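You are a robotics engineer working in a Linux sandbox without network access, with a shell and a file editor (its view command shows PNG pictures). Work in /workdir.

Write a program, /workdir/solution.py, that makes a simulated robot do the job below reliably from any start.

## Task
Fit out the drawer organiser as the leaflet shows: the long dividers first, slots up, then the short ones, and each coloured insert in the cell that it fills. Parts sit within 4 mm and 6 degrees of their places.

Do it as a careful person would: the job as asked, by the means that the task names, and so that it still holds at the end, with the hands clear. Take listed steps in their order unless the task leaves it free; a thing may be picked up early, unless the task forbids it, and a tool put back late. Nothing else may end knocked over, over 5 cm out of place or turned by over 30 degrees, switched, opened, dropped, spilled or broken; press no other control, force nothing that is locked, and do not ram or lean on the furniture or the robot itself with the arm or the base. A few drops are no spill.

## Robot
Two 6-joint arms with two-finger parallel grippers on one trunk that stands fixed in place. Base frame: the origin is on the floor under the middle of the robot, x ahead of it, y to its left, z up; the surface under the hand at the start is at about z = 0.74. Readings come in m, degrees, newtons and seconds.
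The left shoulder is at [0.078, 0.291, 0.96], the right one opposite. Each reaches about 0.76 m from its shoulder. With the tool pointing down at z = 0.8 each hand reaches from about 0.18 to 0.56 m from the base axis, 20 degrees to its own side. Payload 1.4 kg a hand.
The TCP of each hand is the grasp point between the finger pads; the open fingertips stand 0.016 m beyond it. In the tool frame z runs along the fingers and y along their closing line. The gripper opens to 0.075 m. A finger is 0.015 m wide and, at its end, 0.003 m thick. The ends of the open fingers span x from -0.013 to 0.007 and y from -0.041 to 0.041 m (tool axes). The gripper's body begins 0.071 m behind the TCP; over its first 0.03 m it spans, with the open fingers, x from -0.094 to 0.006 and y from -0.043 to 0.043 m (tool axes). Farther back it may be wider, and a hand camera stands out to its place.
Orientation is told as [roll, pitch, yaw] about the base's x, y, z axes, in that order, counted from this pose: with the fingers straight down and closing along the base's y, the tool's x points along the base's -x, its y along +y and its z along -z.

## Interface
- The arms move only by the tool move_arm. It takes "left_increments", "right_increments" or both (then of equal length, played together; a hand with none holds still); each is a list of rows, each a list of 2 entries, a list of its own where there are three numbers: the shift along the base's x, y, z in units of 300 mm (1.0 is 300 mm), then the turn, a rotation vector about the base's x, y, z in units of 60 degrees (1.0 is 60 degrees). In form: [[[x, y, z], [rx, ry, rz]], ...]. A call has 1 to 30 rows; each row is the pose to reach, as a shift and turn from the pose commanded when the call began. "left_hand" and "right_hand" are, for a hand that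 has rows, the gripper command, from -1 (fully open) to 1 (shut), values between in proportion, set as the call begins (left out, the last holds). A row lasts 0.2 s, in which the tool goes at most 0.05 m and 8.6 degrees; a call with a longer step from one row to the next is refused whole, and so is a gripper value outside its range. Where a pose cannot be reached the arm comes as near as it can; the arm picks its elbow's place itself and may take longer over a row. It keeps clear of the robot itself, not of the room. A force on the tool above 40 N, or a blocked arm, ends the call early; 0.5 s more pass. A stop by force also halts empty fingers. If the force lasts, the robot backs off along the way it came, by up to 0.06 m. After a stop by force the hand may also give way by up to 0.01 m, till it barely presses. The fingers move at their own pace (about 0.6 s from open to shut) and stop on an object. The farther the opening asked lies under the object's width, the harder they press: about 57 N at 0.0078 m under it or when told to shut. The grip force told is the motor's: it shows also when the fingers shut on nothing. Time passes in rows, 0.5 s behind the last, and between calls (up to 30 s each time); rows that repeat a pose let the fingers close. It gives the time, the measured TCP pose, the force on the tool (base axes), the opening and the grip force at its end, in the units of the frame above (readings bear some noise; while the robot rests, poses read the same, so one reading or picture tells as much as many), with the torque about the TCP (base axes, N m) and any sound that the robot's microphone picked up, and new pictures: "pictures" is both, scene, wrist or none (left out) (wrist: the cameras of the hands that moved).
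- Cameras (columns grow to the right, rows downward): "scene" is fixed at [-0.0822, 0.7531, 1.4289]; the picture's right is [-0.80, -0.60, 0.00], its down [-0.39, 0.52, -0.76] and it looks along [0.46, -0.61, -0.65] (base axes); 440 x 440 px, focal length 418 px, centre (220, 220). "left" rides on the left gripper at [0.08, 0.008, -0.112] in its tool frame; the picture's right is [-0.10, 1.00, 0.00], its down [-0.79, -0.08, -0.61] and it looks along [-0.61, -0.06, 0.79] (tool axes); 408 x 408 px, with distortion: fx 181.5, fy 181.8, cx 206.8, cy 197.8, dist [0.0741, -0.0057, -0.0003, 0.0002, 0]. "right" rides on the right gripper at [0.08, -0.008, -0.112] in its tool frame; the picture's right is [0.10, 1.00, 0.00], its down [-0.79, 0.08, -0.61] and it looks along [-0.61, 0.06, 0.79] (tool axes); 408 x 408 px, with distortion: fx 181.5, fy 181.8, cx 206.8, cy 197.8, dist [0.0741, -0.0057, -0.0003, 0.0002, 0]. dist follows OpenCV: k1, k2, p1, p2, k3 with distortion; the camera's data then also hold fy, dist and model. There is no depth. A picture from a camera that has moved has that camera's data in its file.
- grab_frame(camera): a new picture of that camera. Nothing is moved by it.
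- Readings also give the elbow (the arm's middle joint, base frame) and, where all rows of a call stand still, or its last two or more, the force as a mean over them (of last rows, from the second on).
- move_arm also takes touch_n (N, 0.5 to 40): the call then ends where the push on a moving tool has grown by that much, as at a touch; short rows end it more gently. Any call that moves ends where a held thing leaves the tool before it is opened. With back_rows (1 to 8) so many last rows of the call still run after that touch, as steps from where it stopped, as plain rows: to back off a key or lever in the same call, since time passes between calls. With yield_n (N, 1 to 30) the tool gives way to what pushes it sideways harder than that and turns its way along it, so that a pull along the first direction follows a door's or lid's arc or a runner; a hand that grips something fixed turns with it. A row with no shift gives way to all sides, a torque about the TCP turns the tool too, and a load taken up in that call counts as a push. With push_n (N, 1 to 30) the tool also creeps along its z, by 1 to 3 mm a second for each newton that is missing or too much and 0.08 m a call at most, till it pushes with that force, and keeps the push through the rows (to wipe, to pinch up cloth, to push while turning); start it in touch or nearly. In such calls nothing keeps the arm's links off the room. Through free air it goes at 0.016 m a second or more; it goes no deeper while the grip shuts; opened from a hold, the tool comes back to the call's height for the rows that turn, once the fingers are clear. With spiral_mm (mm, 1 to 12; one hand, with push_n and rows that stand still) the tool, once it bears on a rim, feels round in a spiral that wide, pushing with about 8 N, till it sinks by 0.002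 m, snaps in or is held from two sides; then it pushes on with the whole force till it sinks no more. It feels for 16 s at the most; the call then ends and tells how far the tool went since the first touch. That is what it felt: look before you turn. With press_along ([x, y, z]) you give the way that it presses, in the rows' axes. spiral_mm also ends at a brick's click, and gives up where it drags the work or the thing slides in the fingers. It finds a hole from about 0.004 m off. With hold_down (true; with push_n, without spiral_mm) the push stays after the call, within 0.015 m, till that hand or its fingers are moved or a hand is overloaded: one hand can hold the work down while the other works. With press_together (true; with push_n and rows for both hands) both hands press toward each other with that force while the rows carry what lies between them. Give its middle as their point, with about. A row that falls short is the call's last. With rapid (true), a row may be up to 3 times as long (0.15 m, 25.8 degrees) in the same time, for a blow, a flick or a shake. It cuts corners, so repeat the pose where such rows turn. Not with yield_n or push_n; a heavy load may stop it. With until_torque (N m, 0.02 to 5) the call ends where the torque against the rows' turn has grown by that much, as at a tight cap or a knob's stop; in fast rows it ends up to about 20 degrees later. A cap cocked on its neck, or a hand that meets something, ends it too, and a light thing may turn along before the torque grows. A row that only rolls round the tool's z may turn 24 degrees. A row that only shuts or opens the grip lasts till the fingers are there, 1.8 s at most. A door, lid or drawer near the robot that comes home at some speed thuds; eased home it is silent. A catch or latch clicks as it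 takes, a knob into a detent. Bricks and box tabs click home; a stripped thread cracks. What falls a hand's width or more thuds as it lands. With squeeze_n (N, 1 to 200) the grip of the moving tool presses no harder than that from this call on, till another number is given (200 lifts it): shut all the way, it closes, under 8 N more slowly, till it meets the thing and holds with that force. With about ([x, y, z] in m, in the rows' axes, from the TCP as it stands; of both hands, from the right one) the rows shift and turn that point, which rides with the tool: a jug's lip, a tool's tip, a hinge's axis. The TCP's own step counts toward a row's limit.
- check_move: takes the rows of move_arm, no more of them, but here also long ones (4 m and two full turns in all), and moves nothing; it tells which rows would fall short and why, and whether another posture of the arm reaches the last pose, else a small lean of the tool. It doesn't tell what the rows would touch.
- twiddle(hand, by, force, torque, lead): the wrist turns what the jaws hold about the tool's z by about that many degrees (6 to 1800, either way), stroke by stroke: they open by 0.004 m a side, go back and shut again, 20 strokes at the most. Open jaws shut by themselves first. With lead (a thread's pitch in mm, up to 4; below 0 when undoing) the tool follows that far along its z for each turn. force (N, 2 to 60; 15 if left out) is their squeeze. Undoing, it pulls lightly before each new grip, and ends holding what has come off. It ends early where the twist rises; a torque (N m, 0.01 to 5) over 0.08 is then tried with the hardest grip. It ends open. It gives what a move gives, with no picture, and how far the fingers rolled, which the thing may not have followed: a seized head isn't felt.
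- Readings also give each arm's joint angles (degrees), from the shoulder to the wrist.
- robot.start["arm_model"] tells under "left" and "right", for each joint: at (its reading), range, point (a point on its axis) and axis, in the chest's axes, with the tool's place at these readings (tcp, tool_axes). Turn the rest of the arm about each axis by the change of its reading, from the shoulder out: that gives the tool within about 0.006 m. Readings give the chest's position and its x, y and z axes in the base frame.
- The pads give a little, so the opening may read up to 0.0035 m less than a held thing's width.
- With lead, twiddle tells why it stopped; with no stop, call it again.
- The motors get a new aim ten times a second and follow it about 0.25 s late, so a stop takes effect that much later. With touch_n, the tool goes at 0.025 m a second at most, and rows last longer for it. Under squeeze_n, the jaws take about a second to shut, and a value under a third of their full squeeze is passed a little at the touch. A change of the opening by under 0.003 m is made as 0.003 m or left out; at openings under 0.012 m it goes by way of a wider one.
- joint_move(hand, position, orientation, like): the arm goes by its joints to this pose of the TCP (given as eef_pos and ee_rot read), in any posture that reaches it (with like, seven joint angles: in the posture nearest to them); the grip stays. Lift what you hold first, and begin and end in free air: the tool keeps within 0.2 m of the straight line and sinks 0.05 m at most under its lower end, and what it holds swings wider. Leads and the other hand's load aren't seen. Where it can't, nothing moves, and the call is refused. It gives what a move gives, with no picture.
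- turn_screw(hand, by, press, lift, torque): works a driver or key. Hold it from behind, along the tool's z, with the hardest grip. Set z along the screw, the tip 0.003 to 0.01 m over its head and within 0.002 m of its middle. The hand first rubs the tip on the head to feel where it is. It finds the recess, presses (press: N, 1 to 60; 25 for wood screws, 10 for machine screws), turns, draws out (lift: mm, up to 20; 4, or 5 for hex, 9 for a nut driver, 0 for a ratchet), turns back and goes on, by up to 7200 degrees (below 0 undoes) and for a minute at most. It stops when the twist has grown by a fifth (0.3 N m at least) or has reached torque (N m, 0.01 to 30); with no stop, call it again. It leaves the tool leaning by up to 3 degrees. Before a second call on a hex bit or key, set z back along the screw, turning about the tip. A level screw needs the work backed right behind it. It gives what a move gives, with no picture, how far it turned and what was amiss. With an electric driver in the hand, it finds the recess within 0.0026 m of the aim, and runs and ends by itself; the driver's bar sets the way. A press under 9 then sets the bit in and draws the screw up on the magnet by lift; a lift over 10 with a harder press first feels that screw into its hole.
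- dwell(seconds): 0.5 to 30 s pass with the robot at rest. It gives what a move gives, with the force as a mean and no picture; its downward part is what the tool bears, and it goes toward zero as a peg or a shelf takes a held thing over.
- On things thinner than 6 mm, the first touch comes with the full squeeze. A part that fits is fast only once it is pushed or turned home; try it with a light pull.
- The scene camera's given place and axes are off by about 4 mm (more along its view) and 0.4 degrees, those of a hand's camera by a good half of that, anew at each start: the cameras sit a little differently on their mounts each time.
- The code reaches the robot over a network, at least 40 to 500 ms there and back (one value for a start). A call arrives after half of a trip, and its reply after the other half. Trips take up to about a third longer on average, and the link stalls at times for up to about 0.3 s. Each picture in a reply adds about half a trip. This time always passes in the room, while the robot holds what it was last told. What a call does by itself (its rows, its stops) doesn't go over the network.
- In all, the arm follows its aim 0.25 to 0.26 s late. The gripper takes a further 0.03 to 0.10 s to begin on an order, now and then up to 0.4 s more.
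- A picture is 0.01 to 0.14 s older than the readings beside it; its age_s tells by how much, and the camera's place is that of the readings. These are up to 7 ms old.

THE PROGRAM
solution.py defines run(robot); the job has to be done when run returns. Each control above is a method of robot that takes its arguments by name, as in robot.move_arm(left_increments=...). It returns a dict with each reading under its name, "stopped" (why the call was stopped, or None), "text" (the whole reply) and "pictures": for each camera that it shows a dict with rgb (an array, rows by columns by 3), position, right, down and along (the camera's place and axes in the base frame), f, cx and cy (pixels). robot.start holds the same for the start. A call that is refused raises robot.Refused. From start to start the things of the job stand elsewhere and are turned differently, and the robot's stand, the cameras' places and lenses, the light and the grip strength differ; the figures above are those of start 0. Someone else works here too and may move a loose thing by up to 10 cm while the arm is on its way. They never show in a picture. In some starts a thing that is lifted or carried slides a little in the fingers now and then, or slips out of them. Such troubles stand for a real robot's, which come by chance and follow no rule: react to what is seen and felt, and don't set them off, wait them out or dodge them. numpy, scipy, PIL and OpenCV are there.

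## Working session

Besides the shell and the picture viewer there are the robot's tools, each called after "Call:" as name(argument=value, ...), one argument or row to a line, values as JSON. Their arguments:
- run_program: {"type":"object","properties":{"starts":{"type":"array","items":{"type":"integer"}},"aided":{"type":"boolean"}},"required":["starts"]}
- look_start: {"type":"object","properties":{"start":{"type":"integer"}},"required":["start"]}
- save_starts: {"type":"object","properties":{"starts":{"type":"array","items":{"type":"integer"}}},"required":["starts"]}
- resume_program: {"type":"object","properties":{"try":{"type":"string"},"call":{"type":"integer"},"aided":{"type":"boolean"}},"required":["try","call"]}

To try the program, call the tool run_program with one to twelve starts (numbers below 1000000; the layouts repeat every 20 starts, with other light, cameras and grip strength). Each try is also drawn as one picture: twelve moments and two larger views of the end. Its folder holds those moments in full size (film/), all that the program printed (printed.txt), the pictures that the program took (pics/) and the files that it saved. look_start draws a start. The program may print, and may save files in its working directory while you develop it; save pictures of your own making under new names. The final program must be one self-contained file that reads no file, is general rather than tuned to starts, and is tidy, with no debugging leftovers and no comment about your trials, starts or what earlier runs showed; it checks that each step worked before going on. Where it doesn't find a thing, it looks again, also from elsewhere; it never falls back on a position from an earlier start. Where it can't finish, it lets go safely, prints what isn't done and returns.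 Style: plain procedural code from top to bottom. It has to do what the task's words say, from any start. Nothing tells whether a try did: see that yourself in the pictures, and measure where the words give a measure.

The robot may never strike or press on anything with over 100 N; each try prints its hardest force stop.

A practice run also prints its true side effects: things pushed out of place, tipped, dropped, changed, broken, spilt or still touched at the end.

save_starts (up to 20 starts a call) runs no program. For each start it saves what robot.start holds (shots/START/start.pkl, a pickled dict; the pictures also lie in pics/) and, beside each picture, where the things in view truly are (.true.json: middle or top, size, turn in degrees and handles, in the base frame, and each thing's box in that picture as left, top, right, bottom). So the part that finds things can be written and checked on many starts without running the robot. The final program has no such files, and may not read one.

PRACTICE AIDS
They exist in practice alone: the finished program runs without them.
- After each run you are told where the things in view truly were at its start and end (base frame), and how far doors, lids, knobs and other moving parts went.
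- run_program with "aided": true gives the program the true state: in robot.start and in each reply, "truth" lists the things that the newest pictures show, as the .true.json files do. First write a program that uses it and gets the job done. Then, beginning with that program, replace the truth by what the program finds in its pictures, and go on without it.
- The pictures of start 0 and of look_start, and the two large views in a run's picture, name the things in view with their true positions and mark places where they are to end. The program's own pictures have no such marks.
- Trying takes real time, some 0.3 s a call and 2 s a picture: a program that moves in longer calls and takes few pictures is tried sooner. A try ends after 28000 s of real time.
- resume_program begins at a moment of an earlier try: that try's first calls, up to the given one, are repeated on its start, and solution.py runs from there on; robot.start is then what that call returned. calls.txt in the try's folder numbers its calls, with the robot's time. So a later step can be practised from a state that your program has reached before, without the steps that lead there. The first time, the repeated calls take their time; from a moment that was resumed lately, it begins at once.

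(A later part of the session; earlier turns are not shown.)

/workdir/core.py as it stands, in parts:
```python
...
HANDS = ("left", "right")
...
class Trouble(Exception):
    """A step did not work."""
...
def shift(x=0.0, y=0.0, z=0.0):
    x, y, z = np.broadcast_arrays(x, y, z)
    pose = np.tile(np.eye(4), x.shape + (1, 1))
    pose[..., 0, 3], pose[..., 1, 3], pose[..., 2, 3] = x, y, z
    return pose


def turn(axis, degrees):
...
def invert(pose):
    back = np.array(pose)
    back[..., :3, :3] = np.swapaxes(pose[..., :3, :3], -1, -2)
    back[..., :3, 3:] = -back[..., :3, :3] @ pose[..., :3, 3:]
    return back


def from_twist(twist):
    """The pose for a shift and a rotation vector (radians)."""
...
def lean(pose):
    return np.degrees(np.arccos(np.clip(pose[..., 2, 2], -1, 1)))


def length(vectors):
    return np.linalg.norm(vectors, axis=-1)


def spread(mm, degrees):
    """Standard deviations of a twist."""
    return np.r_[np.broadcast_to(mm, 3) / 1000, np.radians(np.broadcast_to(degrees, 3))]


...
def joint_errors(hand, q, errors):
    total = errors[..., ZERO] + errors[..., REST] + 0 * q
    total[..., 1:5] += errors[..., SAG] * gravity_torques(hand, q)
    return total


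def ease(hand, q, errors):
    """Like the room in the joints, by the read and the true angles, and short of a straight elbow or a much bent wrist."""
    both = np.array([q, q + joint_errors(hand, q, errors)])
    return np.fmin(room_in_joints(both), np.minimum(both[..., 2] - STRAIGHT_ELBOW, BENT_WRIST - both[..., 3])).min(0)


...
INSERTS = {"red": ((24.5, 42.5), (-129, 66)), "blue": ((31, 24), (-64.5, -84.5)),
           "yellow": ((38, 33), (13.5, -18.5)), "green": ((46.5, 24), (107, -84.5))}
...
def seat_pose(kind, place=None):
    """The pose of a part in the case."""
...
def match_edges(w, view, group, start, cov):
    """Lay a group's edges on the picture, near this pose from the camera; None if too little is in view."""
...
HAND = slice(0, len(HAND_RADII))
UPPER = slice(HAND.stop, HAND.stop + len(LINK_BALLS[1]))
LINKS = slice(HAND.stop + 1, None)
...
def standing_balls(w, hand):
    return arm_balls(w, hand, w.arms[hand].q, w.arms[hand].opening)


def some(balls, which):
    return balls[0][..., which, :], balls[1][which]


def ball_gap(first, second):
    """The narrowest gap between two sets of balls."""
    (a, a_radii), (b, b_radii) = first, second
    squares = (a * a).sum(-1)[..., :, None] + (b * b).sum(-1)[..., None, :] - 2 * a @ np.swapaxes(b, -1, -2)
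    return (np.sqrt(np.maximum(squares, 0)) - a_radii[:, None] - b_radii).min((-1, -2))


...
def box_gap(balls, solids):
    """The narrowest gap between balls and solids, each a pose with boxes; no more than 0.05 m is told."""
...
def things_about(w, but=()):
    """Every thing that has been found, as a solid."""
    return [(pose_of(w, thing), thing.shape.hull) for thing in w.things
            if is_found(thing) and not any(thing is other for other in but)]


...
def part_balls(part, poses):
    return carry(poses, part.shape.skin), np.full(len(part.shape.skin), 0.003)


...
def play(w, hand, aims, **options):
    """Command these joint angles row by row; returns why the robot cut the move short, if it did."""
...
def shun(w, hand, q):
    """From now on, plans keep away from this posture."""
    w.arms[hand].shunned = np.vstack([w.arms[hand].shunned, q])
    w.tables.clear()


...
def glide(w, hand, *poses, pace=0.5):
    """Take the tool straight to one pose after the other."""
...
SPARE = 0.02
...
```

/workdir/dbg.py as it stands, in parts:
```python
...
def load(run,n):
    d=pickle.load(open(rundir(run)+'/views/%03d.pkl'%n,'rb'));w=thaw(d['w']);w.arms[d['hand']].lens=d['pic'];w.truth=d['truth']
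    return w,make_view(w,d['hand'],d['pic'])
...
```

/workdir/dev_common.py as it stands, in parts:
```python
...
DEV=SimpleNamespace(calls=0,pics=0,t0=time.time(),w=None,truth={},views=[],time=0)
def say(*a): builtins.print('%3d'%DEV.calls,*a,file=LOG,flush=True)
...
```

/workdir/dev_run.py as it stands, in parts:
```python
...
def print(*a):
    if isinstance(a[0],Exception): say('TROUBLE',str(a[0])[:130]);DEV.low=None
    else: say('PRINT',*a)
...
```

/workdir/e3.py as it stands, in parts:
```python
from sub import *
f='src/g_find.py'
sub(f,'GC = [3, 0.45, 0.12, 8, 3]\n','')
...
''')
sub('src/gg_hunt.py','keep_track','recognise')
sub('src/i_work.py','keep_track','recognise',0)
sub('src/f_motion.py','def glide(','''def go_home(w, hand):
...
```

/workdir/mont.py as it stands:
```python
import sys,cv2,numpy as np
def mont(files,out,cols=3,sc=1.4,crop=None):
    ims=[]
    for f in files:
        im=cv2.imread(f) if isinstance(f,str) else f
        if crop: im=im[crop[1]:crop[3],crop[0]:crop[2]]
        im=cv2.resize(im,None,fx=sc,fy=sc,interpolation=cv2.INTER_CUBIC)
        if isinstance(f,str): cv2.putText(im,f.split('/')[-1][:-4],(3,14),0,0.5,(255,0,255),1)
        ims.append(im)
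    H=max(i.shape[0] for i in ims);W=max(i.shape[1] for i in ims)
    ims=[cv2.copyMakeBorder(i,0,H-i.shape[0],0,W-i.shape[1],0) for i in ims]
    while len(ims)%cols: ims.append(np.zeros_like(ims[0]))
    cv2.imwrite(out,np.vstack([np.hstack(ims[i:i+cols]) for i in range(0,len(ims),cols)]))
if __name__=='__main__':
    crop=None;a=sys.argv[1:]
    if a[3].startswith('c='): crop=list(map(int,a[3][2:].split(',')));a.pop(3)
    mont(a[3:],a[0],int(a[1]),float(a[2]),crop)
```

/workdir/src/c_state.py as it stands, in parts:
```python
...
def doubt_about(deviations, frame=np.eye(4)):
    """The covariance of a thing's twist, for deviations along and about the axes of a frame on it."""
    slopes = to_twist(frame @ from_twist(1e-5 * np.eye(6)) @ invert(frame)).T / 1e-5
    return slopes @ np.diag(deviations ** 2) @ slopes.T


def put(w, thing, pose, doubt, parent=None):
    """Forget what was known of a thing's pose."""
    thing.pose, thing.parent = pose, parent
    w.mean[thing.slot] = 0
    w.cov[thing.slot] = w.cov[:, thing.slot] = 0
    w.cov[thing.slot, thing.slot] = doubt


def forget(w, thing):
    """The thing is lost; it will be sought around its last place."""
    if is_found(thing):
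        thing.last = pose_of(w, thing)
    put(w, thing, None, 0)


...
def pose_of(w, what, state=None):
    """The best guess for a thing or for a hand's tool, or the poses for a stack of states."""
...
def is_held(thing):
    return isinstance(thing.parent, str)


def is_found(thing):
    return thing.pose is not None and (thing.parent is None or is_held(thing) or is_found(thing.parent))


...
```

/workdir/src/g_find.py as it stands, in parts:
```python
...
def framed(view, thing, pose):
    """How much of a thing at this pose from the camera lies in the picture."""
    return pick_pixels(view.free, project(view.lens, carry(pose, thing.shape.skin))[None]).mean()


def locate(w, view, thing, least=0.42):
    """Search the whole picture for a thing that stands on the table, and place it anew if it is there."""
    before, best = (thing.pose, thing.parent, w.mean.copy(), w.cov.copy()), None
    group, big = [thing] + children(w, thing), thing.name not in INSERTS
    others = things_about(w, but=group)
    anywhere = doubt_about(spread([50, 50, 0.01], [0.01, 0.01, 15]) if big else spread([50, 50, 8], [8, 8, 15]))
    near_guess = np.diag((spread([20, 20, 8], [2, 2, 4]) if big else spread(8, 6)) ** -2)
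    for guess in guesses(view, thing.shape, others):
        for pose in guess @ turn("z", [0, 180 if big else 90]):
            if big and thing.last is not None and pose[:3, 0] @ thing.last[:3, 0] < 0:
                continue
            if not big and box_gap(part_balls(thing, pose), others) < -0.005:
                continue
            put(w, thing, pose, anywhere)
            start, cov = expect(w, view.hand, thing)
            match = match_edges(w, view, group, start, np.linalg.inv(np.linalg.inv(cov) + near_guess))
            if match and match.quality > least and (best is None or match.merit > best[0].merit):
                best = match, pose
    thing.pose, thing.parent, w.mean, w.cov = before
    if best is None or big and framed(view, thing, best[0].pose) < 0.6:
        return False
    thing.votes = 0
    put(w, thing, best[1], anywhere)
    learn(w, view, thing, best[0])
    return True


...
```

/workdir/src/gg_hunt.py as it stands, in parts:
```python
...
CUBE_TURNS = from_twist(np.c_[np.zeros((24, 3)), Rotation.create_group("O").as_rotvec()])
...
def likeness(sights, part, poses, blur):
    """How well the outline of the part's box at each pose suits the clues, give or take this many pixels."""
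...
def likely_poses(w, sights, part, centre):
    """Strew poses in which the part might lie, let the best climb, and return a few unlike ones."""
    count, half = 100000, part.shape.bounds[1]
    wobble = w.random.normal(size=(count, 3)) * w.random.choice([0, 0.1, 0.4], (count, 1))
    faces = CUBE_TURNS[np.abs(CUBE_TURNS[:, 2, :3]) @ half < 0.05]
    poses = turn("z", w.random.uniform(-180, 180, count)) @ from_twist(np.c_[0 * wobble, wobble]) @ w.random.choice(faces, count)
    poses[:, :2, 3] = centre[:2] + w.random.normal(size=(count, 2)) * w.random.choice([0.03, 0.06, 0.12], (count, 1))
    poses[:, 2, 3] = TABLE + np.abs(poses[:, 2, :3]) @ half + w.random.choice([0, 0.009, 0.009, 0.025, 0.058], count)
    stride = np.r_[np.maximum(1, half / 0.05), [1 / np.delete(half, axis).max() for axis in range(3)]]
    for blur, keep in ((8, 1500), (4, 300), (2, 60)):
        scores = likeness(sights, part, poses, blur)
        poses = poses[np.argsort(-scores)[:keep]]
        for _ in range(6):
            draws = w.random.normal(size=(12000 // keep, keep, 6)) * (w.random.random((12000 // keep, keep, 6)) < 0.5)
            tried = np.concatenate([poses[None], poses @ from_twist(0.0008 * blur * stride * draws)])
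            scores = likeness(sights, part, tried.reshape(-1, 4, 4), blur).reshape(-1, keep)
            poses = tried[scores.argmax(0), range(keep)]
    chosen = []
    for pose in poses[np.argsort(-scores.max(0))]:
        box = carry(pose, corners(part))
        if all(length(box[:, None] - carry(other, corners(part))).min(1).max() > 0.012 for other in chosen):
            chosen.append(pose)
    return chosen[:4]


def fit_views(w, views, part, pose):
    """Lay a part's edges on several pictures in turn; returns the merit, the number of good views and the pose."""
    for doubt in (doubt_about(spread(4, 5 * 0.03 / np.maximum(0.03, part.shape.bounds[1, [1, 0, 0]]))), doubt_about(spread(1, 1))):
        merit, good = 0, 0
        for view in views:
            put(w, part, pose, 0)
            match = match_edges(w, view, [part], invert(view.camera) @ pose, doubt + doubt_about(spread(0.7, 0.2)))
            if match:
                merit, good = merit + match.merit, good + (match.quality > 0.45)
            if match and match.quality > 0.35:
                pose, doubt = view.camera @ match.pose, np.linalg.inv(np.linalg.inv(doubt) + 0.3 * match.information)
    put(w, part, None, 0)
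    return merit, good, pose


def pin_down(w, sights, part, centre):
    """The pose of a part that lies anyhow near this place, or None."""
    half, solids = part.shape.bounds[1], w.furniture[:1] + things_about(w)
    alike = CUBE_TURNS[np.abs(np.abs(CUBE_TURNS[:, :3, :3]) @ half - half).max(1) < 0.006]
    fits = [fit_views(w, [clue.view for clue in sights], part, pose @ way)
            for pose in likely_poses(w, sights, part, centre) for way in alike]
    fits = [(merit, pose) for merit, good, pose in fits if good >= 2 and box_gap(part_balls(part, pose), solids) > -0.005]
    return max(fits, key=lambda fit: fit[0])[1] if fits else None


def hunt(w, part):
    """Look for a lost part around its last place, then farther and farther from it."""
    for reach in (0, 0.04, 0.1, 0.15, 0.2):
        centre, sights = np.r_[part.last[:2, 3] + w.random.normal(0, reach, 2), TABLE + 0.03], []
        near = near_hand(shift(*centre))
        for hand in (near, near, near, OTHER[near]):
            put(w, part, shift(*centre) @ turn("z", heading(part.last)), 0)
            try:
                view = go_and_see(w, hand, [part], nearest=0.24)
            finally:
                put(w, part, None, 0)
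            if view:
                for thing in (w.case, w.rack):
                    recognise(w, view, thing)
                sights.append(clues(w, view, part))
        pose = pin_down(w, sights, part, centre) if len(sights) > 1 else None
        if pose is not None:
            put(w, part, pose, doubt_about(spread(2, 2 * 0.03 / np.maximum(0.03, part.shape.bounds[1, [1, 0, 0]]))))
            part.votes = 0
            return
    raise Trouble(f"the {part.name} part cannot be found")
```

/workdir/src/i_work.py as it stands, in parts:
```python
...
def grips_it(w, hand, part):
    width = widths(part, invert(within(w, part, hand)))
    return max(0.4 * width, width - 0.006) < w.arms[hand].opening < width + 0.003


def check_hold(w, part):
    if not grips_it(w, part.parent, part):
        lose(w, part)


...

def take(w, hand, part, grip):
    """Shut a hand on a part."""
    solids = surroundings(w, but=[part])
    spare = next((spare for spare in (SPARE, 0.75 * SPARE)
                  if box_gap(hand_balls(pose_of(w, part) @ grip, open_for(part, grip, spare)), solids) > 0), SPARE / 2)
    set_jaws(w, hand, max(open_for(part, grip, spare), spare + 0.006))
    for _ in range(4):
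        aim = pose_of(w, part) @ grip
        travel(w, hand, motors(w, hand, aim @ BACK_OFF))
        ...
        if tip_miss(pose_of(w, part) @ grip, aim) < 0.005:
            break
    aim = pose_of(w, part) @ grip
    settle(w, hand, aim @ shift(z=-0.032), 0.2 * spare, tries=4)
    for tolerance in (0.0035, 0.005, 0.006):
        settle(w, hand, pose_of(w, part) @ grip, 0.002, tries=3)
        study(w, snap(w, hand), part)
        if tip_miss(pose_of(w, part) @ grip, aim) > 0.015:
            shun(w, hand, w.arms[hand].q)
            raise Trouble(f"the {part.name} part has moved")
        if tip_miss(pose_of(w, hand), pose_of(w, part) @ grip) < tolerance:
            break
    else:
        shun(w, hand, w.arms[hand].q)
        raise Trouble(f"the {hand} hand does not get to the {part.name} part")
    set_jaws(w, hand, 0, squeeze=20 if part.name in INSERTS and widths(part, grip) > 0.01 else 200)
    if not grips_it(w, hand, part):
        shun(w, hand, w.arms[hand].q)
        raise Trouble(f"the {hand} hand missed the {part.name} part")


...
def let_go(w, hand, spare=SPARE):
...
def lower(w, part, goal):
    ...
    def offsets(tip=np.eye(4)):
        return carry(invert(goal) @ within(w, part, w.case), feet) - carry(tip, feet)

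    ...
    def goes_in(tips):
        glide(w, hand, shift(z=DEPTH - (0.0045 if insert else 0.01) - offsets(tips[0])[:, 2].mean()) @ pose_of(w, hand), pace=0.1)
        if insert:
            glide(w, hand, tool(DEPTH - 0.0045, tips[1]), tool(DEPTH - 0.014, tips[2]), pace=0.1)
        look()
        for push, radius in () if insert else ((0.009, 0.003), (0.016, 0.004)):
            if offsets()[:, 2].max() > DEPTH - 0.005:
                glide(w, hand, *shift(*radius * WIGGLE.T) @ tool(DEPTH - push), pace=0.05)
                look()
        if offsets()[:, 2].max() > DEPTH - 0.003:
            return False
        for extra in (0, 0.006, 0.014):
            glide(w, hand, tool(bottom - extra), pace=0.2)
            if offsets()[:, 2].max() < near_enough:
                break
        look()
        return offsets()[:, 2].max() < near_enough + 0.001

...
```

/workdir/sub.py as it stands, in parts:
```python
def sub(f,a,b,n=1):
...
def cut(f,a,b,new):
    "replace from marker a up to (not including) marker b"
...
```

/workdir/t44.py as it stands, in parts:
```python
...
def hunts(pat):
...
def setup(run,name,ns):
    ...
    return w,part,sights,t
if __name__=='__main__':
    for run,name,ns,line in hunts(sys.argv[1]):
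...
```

```bash
cd /workdir && cat > e4.py <<'E'
from sub import *
f='src/gg_hunt.py'
sub(f,'''        scores = likeness(sights, part, poses, blur)
        poses = poses[np.argsort(-scores)[:keep]]
''','''        poses = poses[np.argsort(-likeness(sights, part, poses, blur))]
        cells = np.round(np.c_[poses[:, :3, 3], np.abs(poses[:, :3, :3]) @ half] / 0.008)
        poses = poses[np.sort(np.unique(cells, axis=0, return_index=True)[1])[:keep]]
''')
sub(f,'''            draws = w.random.normal(size=(12000 // keep, keep, 6)) * (w.random.random((12000 // keep, keep, 6)) < 0.5)
            tried = np.concatenate([poses[None], poses @ from_twist(0.0008 * blur * stride * draws)])
            scores = likeness(sights, part, tried.reshape(-1, 4, 4), blur).reshape(-1, keep)
            poses = tried[scores.argmax(0), range(keep)]
''','''            size = (12000 // keep, len(poses), 6)
            draws = w.random.normal(size=size) * (w.random.random(size) < 0.5)
            tried = np.concatenate([poses[None], poses @ from_twist(0.0008 * blur * stride * draws)])
            scores = likeness(sights, part, tried.reshape(-1, 4, 4), blur).reshape(-1, len(poses))
            poses = tried[scores.argmax(0), range(len(poses))]
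''')
sub(f,'chosen[:4]','chosen[:6]')
cut(f,'def fit_views(','def hunt(','''def fit_views(w, views, part, pose):
    """Lay a part's edges on several pictures in turn."""
    for doubt in (doubt_about(spread(4, 5 * 0.03 / np.maximum(0.03, part.shape.bounds[1, [1, 0, 0]]))), doubt_about(spread(1, 1))):
        matches = []
        for view in views:
            put(w, part, pose, 0)
            match = match_edges(w, view, [part], invert(view.camera) @ pose, doubt + doubt_about(spread(0.7, 0.2)))
            matches += [match] if match else []
            if match and match.quality > 0.35:
                pose, doubt = view.camera @ match.pose, np.linalg.inv(np.linalg.inv(doubt) + 0.3 * match.information)
    put(w, part, None, 0)
    return SimpleNamespace(pose=pose, merit=sum(match.merit for match in matches), good=sum(match.quality > 0.42 for match in matches),
                           quality=sum(match.score for match in matches) / (1 + sum(match.edges.weights.sum() for match in matches)))


def pin_down(w, sights, part, centre):
    """The best fit for a part that lies where it was before, or anyhow near this place; None if there is none."""
    half, solids = part.shape.bounds[1], w.furniture[:1] + things_about(w)
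    alike = CUBE_TURNS[np.abs(np.abs(CUBE_TURNS[:, :3, :3]) @ half - half).max(1) < 0.006]
    poses = [pose for pose in (part.last, part.origin) if pose is not None]
    poses += [pose @ way for pose in likely_poses(w, sights, part, centre) for way in alike]
    fits = [fit_views(w, [clue.view for clue in sights], part, pose) for pose in poses]
    fits = [fit for fit in fits if fit.good >= 2 and box_gap(part_balls(part, fit.pose), solids) > -0.005]
    return max(fits, key=lambda fit: fit.merit, default=None)


''')
sub(f,'''        pose = pin_down(w, sights, part, centre) if len(sights) > 1 else None
        if pose is not None:
            put(w, part, pose,''','''        fit = pin_down(w, sights, part, centre) if len(sights) > 1 else None
        if fit and fit.quality > 0.5 - 0.4 * reach:
            put(w, part, fit.pose,''')
sub('src/g_find.py','''    if best is None or big and framed(view, thing, best[0].pose) < 0.6:''','''    if best is None or big and (best[0].merit < 30 or framed(view, thing, best[0].pose) < 0.6):''')
E
python3 e4.py && python3 build.py && python3 - <<'E'
s=open('/workdir/t44.py').read()
s=s[:s.index("if __name__")]+'''def job(h):
    run,name,ns,line=h
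    w,part,sights,t=setup(run,name,ns[-4:]);F=[];f0=fit_views
    core.fit_views=lambda *a:(F.append(f0(*a)),F[-1])[1]
    t0=time.time();b=pin_down(w,sights,part,part.last[:3,3]);core.fit_views=f0
    d=lambda f:1e3*length(f.pose[:3,3]-t['centre'])
    show=lambda f:'off %.0f lean %.0f merit %.0f q%.2f g%d'%(d(f),lean(f.pose),f.merit,f.quality,f.good) if f else None
    return '%s %s tilt %s t%.0f | %s | hits %d+%d | best false %s'%(run,name,t['tilt'],time.time()-t0,show(b),sum(d(f)<5 for f in F[:2]),sum(d(f)<5 for f in F[2:]),show(max([f for f in F if d(f)>8],key=lambda f:f.merit,default=None)))
if __name__=='__main__':
    from multiprocessing import Pool
    H=[h for p in sys.argv[1:] for h in list(hunts(p))[:12] if 'FOUND' in h[3] and len(h[2])>=4]
    with Pool(2) as p:
        for o in p.imap(job,H): print(o,flush=True)
'''
open('/workdir/t44.py','w').write(s)
E
time OMP_NUM_THREADS=1 python3 t44.py '028_start*' '026_start*' '027_start[3]*' '027_start2[134679]'
```

```text
028_start25 long1 tilt 0 t21 | off 1 lean 0 merit 668 q0.86 g4 | hits 1+4 | best false off 15 lean 46 merit 230 q0.47 g2
028_start32 long0 tilt 0 t21 | off 2 lean 1 merit 631 q0.82 g4 | hits 1+8 | best false off 29 lean 1 merit 443 q0.65 g4
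028_start33 short4 tilt 0 t14 | off 2 lean 0 merit 374 q0.84 g4 | hits 0+7 | best false off 59 lean 0 merit 208 q0.68 g4
028_start33 short4 tilt 58 t16 | off 2 lean 59 merit 267 q0.69 g4 | hits 0+4 | best false off 38 lean 66 merit 151 q0.48 g4
028_start38 long0 tilt 0 t21 | off 1 lean 0 merit 575 q0.80 g4 | hits 1+4 | best false off 18 lean 45 merit 213 q0.47 g3
028_start41 short4 tilt 102 t16 | off 1 lean 102 merit 375 q0.77 g4 | hits 1+9 | best false off 11 lean 78 merit 159 q0.45 g2
028_start41 short4 tilt 102 t15 | off 0 lean 102 merit 342 q0.73 g4 | hits 1+8 | best false off 9 lean 58 merit 87 q0.37 g0
026_start0 long1 tilt 0 t21 | off 10 lean 0 merit 601 q0.84 g4 | hits 0+0 | best false off 10 lean 0 merit 601 q0.84 g4
real	1m30.978s
user	2m50.636s
sys	0m2.212s
```

```bash
cd /workdir && grep -B32 -m1 "TROUBLE" runs/028_start41/log.txt | grep -v "learn rack\|learn case" | cut -c1-170; grep -E "^2(4[0-9]|50) " runs/028_start41/calls.txt | cut -c1-200; echo; awk '/LOWER long1/{f=1} f' runs/028_start24/log.txt | grep -E "LOWER|feet|TROUBLE|DRAG" | head -44 | cut -c1-150
```

```text
229     learn short3 q0.72 n182 s1 [-0.6 0.4 -0.1 | -0.06 0.42 0.39]
229   feet seen r -0.4 -0.0 34.2 | -0.4 0.8 30.2
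230   feet move 1.0 0.2 -0.2 | 1.0 0.2 0.1 F [-1.0, 2.2, 2.2] lead [ 0.2  0.7  0.5 -1.1  0.7 -0.4]
231 snap 94 left t=348 cam [31.3 -8.9 81.3]
232 snap 95 right t=348 cam [ 44.5 -33.7  93.4]
232   feet seen l 0.3 -0.4 0.3 | 0.3 -0.9 0.8
232     learn short3 q0.81 n131 s5 [-0.1 0.2 0.2 | -0.11 -0.01 0.06]
232   feet seen r 0.2 -0.4 0.5 | 0.2 -0.7 1.0
236 snap 96 right t=352 cam [ 44.5 -33.7  93.4]
236     learn short3 q0.88 n144 s2 [-0.3 0.2 0.2 | 0.04 0.04 -0.03]
236 LOWERED [-0.0 -0.0 0.0 | 0.00 -0.00 0.00]
236 TAKE right short4 -15,0,9/0:-32
240 snap 97 right t=363 cam [24.8 10.5 87.5]
240     learn short4 q0.57 n178 s1 [1.4 0.0 -0.1 | 0.12 0.01 0.22]
245 snap 98 right t=370 cam [27.3 10.8 83.5]
245     learn short4 q0.44 n152 s1 [-0.4 0.6 0.1 | -0.20 0.02 0.01]
246   shut 0.0052
248 snap 99 right t=374 cam [27.2 10.6 90.5]
248     learn short4 q0.49 n72 s2 [0.4 0.2 -9.2 | 0.19 -0.39 -0.17]
249   TEXT stopped in row 1 (right hand): the held thing left the tool; the commanded pose is now the measured one stopped in row 1 (right hand): the held thing left the 
249 TROUBLE the left arm was stopped: stopped in row 1 (right hand): the held thing left the tool; the commanded pose is now the measured one
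240 363.0 s grab_frame
241 365.2 s move_arm
242 366.6 s move_arm
243 368.6 s move_arm
244 370.0 s move_arm
245 370.0 s grab_frame
246 371.5 s move_arm
247 373.7 s move_arm
248 373.8 s grab_frame
249 375.1 s move_arm
250 375.9 s move_arm

 96 LOWER long1 right -75,0,8/180:26 [ 0. 19.]
103   feet seen l -2.2 -5.4 75.0 | -2.3 -4.7 67.7
104   feet move -2.3 -1.6 69.6 | -2.3 -1.8 65.4 F [0.7, 0.0, 1.4] lead [ 0.2  0.8 -0.  -0.5  1.1  0.3]
105   feet move -1.3 0.0 63.1 | -1.3 -1.8 61.3 F [0.5, -1.2, 1.2] lead [ 0.2  0.6  0.  -0.8  1.   0. ]
107   feet seen r -0.1 0.2 63.4 | -0.1 -2.3 61.9
107   feet seen l -0.6 0.3 63.9 | -0.6 -2.4 61.1
108   feet move -1.0 0.3 58.7 | -1.0 -0.3 55.8 F [0.7, -0.3, 1.3] lead [ 0.3  0.5  0.6 -1.1  1.3 -0.3]
109   feet move -0.4 -0.8 54.1 | -0.4 -0.0 53.3 F [0.5, 1.2, 1.7] lead [ 0.2  0.7  0.3 -0.8  1.2 -0.1]
111   feet seen r -0.3 -0.4 54.2 | -0.3 0.2 53.5
111   feet seen l -0.4 -0.4 54.2 | -0.4 0.3 53.2
113   feet move -0.9 -0.2 41.8 | -1.0 0.6 42.0 F [0.6, 1.4, 3.3] lead [ 0.1  1.  -0.  -0.5  1.  -0.3]
115   feet seen r -0.2 -0.2 42.3 | -0.2 0.5 42.6
115   feet seen l -0.3 -0.2 42.2 | -0.3 0.6 42.5
117   feet move -0.7 0.9 7.6 | -0.7 0.6 8.4 F [-0.4, -0.9, 7.4] lead [ 0.2  1.7  0.9 -2.4  0.8  0.2]
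119   feet move -0.2 0.6 7.0 | -0.2 0.0 7.9 F [-2.3, -0.4, 9.4] lead [-0.2  2.5  0.9 -3.2 -0.6 -0.4]
121   feet move -0.5 0.8 6.4 | -0.5 0.1 7.3 F [-3.1, -6.2, 13.4] lead [-0.2  3.5  1.  -4.3 -0.7 -0.4]
123   feet seen r -0.6 0.7 7.8 | -0.6 0.3 9.0
123   feet seen l -1.5 0.2 7.6 | -1.5 2.3 9.1
125   feet move -2.7 -3.2 72.0 | -2.7 -1.3 67.9 F [-0.4, -0.4, -3.9] lead [-0.  -1.3 -0.8  0.4  0.2 -0.1]
126   feet move -1.4 1.5 68.6 | -1.4 0.7 68.2 F [-1.7, -6.0, 0.2] lead [-0.1  0.1 -0.1 -0.9  1.2  0. ]
127   feet move -0.6 -0.9 63.5 | -0.6 -1.1 63.5 F [-1.5, -0.6, 1.0] lead [-0.2  0.5  0.  -0.8  1.1 -0.3]
129   feet seen r -0.8 -0.6 62.6 | -0.8 -1.3 62.0
129   feet seen l 0.5 -1.1 62.7 | 0.5 -3.5 62.0
130   feet move -0.4 -1.0 59.1 | -0.4 -1.3 58.2 F [-1.1, -5.3, 1.0] lead [ 0.3  0.3  0.4 -1.2  1.1 -0.3]
131   feet move -0.6 0.2 55.1 | -0.6 0.1 54.2 F [-0.2, -0.8, 0.3] lead [ 0.2  0.3  0.8 -1.7  1.1 -0.3]
133   feet seen r -1.5 0.5 54.8 | -1.6 1.8 53.7
133   feet seen l -0.5 0.8 55.3 | -0.6 1.1 54.5
135   feet move 0.2 2.4 49.9 | 0.2 2.8 50.4 F [0.3, -0.8, 5.6] lead [ 0.1  1.4  1.  -2.3  1.1 -0.2]
137   feet seen r -0.0 2.9 50.3 | -0.0 3.9 50.9
137   feet seen l -0.1 2.9 50.3 | -0.1 3.9 50.6
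139   feet move 0.6 4.2 49.0 | 0.5 6.1 54.7 F [-0.6, -9.1, 2.5] lead [ 0.   1.5 -0.5  1.1  0.4  0.4]
141   feet seen r 1.1 4.3 49.3 | 1.0 6.1 55.1
141   feet seen l 0.7 4.2 50.6 | 0.6 5.8 51.9
145   feet move 5.0 1.8 39.5 | 4.7 2.5 50.9 F [-1.5, -6.3, 0.8] lead [ 0.2  0.8 -0.1  0.7 -2.5  0.5]
147   feet seen r 4.2 1.9 39.7 | 4.0 3.6 51.7
147   feet seen l 3.8 2.1 40.1 | 3.7 3.6 49.6
148   feet move 1.7 -1.6 71.4 | 1.6 0.4 77.9 F [0.7, 6.3, -4.1] lead [-0.3 -1.5 -0.4  0.1 -0.3 -0.3]
150   feet seen l 1.6 -1.2 71.0 | 1.5 1.3 76.7
151   feet move -2.4 -0.6 66.9 | -2.5 -0.7 62.6 F [1.4, 4.8, -3.0] lead [-0.2 -1.  -0.1 -0.6  0.2  0.1]
153   feet move 0.2 1.2 66.7 | 0.2 0.7 67.0 F [-1.6, -1.7, 1.4] lead [-0.2  0.8 -0.4 -0.7  1.3 -0.3]
155   feet seen r -0.8 2.0 66.5 | -0.8 2.8 66.7
155   feet seen l -0.8 2.0 66.5 | -0.9 2.8 66.7
156   feet move -0.4 -1.8 58.9 | -0.5 -0.9 58.9 F [0.0, 1.0, -0.9] lead [-0.3  0.8 -0.3 -0.5  1.2 -0.1]
158   feet move 0.6 -0.7 54.2 | 0.6 0.3 55.3 F [-1.2, -1.2, 1.6] lead [-0.2  0.9 -0.7 -0.3  1.1  0.4]
```

```bash
cd /workdir && grep -E "^12[23] snap" runs/028_start24/log.txt; grep -E "TROUBLE|DRAG|HANDOVER|LOWER|TAKE" runs/028_start24/log.txt | head -22 | cut -c1-150; cat > t45.py <<'E'
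from dbg import *
run,n=sys.argv[1],int(sys.argv[2]);w,v=load(run,n)
for h in HANDS:
    a=w.arms[h];print(h,a.q.round(1),'true',(a.q+joint_errors(h,a.q,w.mean[a.slot])).round(1),pose_of(w,h)[:3,3],'ease',ease(h,a.q,w.mean[a.slot]))
    b=standing_balls(w,h)
    for nm,s in [('table',w.furniture[:1]),('slab',w.furniture[1:2]),('mast',w.furniture[2:3]),('leaflet',w.furniture[3:])]+[(t.name,[(pose_of(w,t),t.shape.hull)]) for t in w.things if is_found(t) and not is_held(t)]:
        g=box_gap(some(b,HAND),s),box_gap(some(b,LINKS),s)
        if min(g)<.03: print('  ',nm,np.array(g)*1e3)
    print('   self',ball_gap(some(b,HAND),some(b,UPPER))*1e3)
print('arms',ball_gap(standing_balls(w,'left'),standing_balls(w,'right')))
E
n=$(grep -E "^122 snap" runs/028_start24/log.txt | awk '{print $3}'); python3 t45.py 028_start24 $n; python3 dbg.py 028_start24 2 $n $((n+1))
```

```text
122 snap 40 right t=214 cam [35.5 10.7 92.7]
123 snap 41 left t=214 cam [ 45.2  35.  101.8]
 35 TAKE left long0 0,0,9/0:-14
 44 LOWER long0 left 0,0,9/0:-14 [  0. -56.]
 65 LOWERED [0.0 0.0 -0.0 | 0.00 0.00 0.00]
 65 TAKE left long1 30,0,9/180:-32
 75 HANDOVER long1 [ 0.37 -0.01  0.88] hd 103 lean 5
 79 TAKE right long1 -75,0,9/180:25
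 96 LOWER long1 right -75,0,8/180:26 [ 0. 19.]
243 TROUBLE the long part does not go in
252 DRAG [-0.03  0.    0.  ]
255 TAKE left case -160,45,50/90:25
269 TROUBLE the left arm was stopped: out of reach
284 DRAG [-0.04  0.    0.  ]
286 TAKE left case 160,14,50/89:25
309 DRAGGED 0.06683824490268223 [-0.07 -0.    0.  ]
309 HANDOVER long1 [0.41 0.01 0.93] hd 133 lean 47
313 TAKE left long1 105,0,9/180:-48
323 HANDOVER long1 [ 0.31 -0.08  0.88] hd 67 lean 6
328 TAKE right long1 -15,0,9/0:-14
347 LOWER long1 right -14,0,8/0:-13 [ 0. 19.]
374 LOWERED [0.0 -0.0 0.0 | 0.00 0.00 0.00]
374 TAKE left short4 0,0,9/180:0
385 LOWER short4 left 0,0,7/179:0 [-100.    0.]
left [  2.2   9.3 100.5  54.1  51.5 -99.7] true [  2.    9.6 100.8  52.9  51.3 -98.7] [0.441 0.219 0.976] ease 18.265601246442714
   self 190.2419915768726
right [  70.4   48.2   88.9   33.   115.4 -105.5] true [  70.2   49.2   88.9   35.1  114.6 -106.3] [0.33  0.1   0.787] ease 11.673568717606443
   table [28.484 50.   ]
   slab [ 8.824 30.498]
   case [ 8.369 50.   ]
   self 228.875230016234
arms 0.10453778545664183
```

View /workdir/v/a.png

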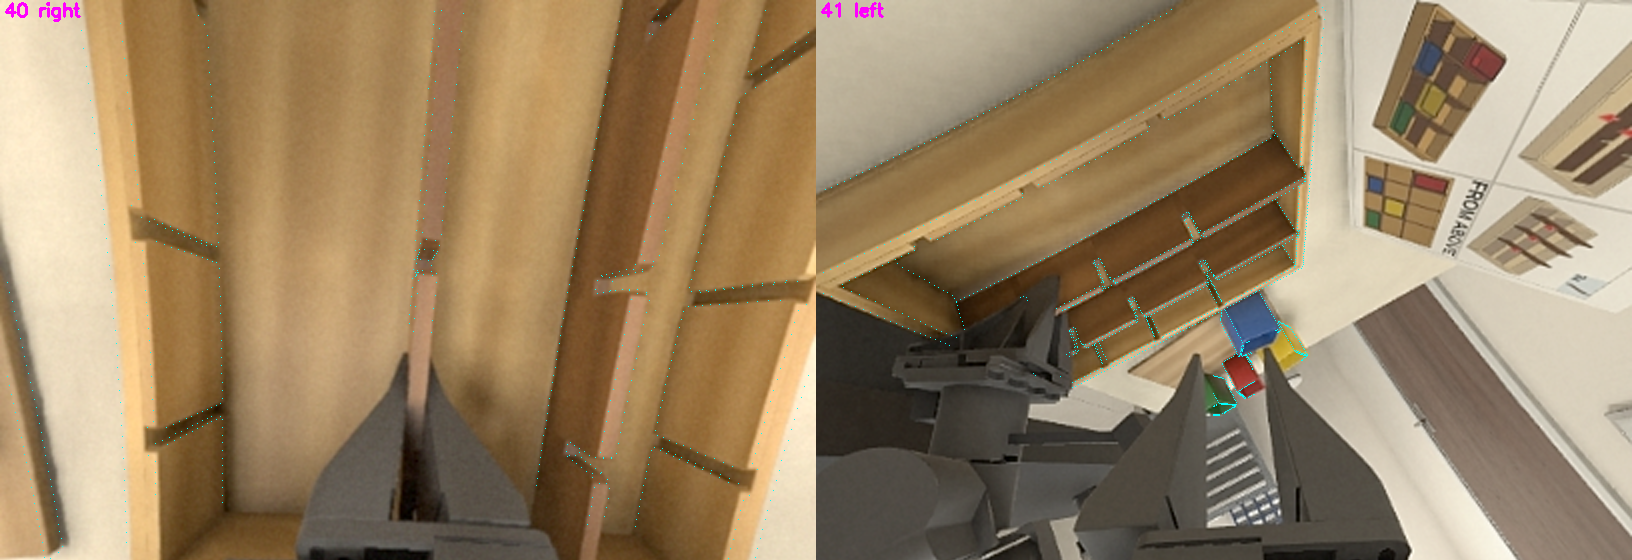

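```bash
cd /workdir && cat > e5.py <<'E'
from sub import *
f='src/i_work.py'
sub(f,'''def take(w''','''def fumble(w, hand, part):
    """A grip has failed: back off, and don't trust the part's pose any longer."""
    shun(w, hand, w.arms[hand].q)
    let_go(w, hand, SPARE * (w.arms[hand].opening < 0.012))
    if part is not w.case and not is_held(part):
        forget(w, part)
    raise Trouble(f"the {hand} hand missed the {part.name} part")


def take(w''')
sub(f,'''    else:
        shun(w, hand, w.arms[hand].q)
        raise Trouble(f"the {hand} hand does not get to the {part.name} part")
''','''    else:
        fumble(w, hand, part)
''')
sub(f,'''    if not grips_it(w, hand, part):
        shun(w, hand, w.arms[hand].q)
        raise Trouble(f"the {hand} hand missed the {part.name} part")
''','''    if not grips_it(w, hand, part):
        fumble(w, hand, part)
''')
sub(f,"return offsets()[:, 2].max() < near_enough + 0.001","return offsets()[:, 2].max() < 0.011")
E
python3 e5.py && cat > dev_drop.py <<'E'
# deliberate drops: one insert and one divider, each dropped once at a random moment of its first carry
_nw2=new_world
def new_world(robot):
    w=_nw2(robot);DEV.rng=np.random.default_rng(int(robot.start['pictures']['left']['rgb'].sum()))
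    w.seats=[w.seats[DEV.rng.integers(0,2)],w.seats[5+DEV.rng.integers(0,4)]]
    if DEV.rng.random()<.5: w.seats[0]=SimpleNamespace(kind='short',stage='short',tries=0,goals=[seat_pose('short',-29)])
    DEV.dropped=set();return w
_pick=pick
def pick(w,hand,part,grip):
    _pick(w,hand,part,grip);k=part.name in INSERTS
    if k in DEV.dropped: return
    DEV.dropped.add(k);f=DEV.rng.choice([0,0,.3,.6,1.])
    if f:
        d=(pose_of(w,w.case)-pose_of(w,part))[:3,3]*[1,1,0]*f
        try: glide(w,hand,shift(*d)@pose_of(w,hand))
        except Trouble: pass
    say('PRINT','DROP',nm(part),f);arm=w.arms[hand]
    for c in(-.2,1): play(w,hand,np.array([arm.aim]*3),**{hand+'_hand':c})
    check_hold(w,part)
def plan_pull0(w,seats): return np.zeros(3)
MOST_STEPS=16
E
python3 build.py dev_common.py dev_run.py dev_drop.py
```

```text
(no output)
```

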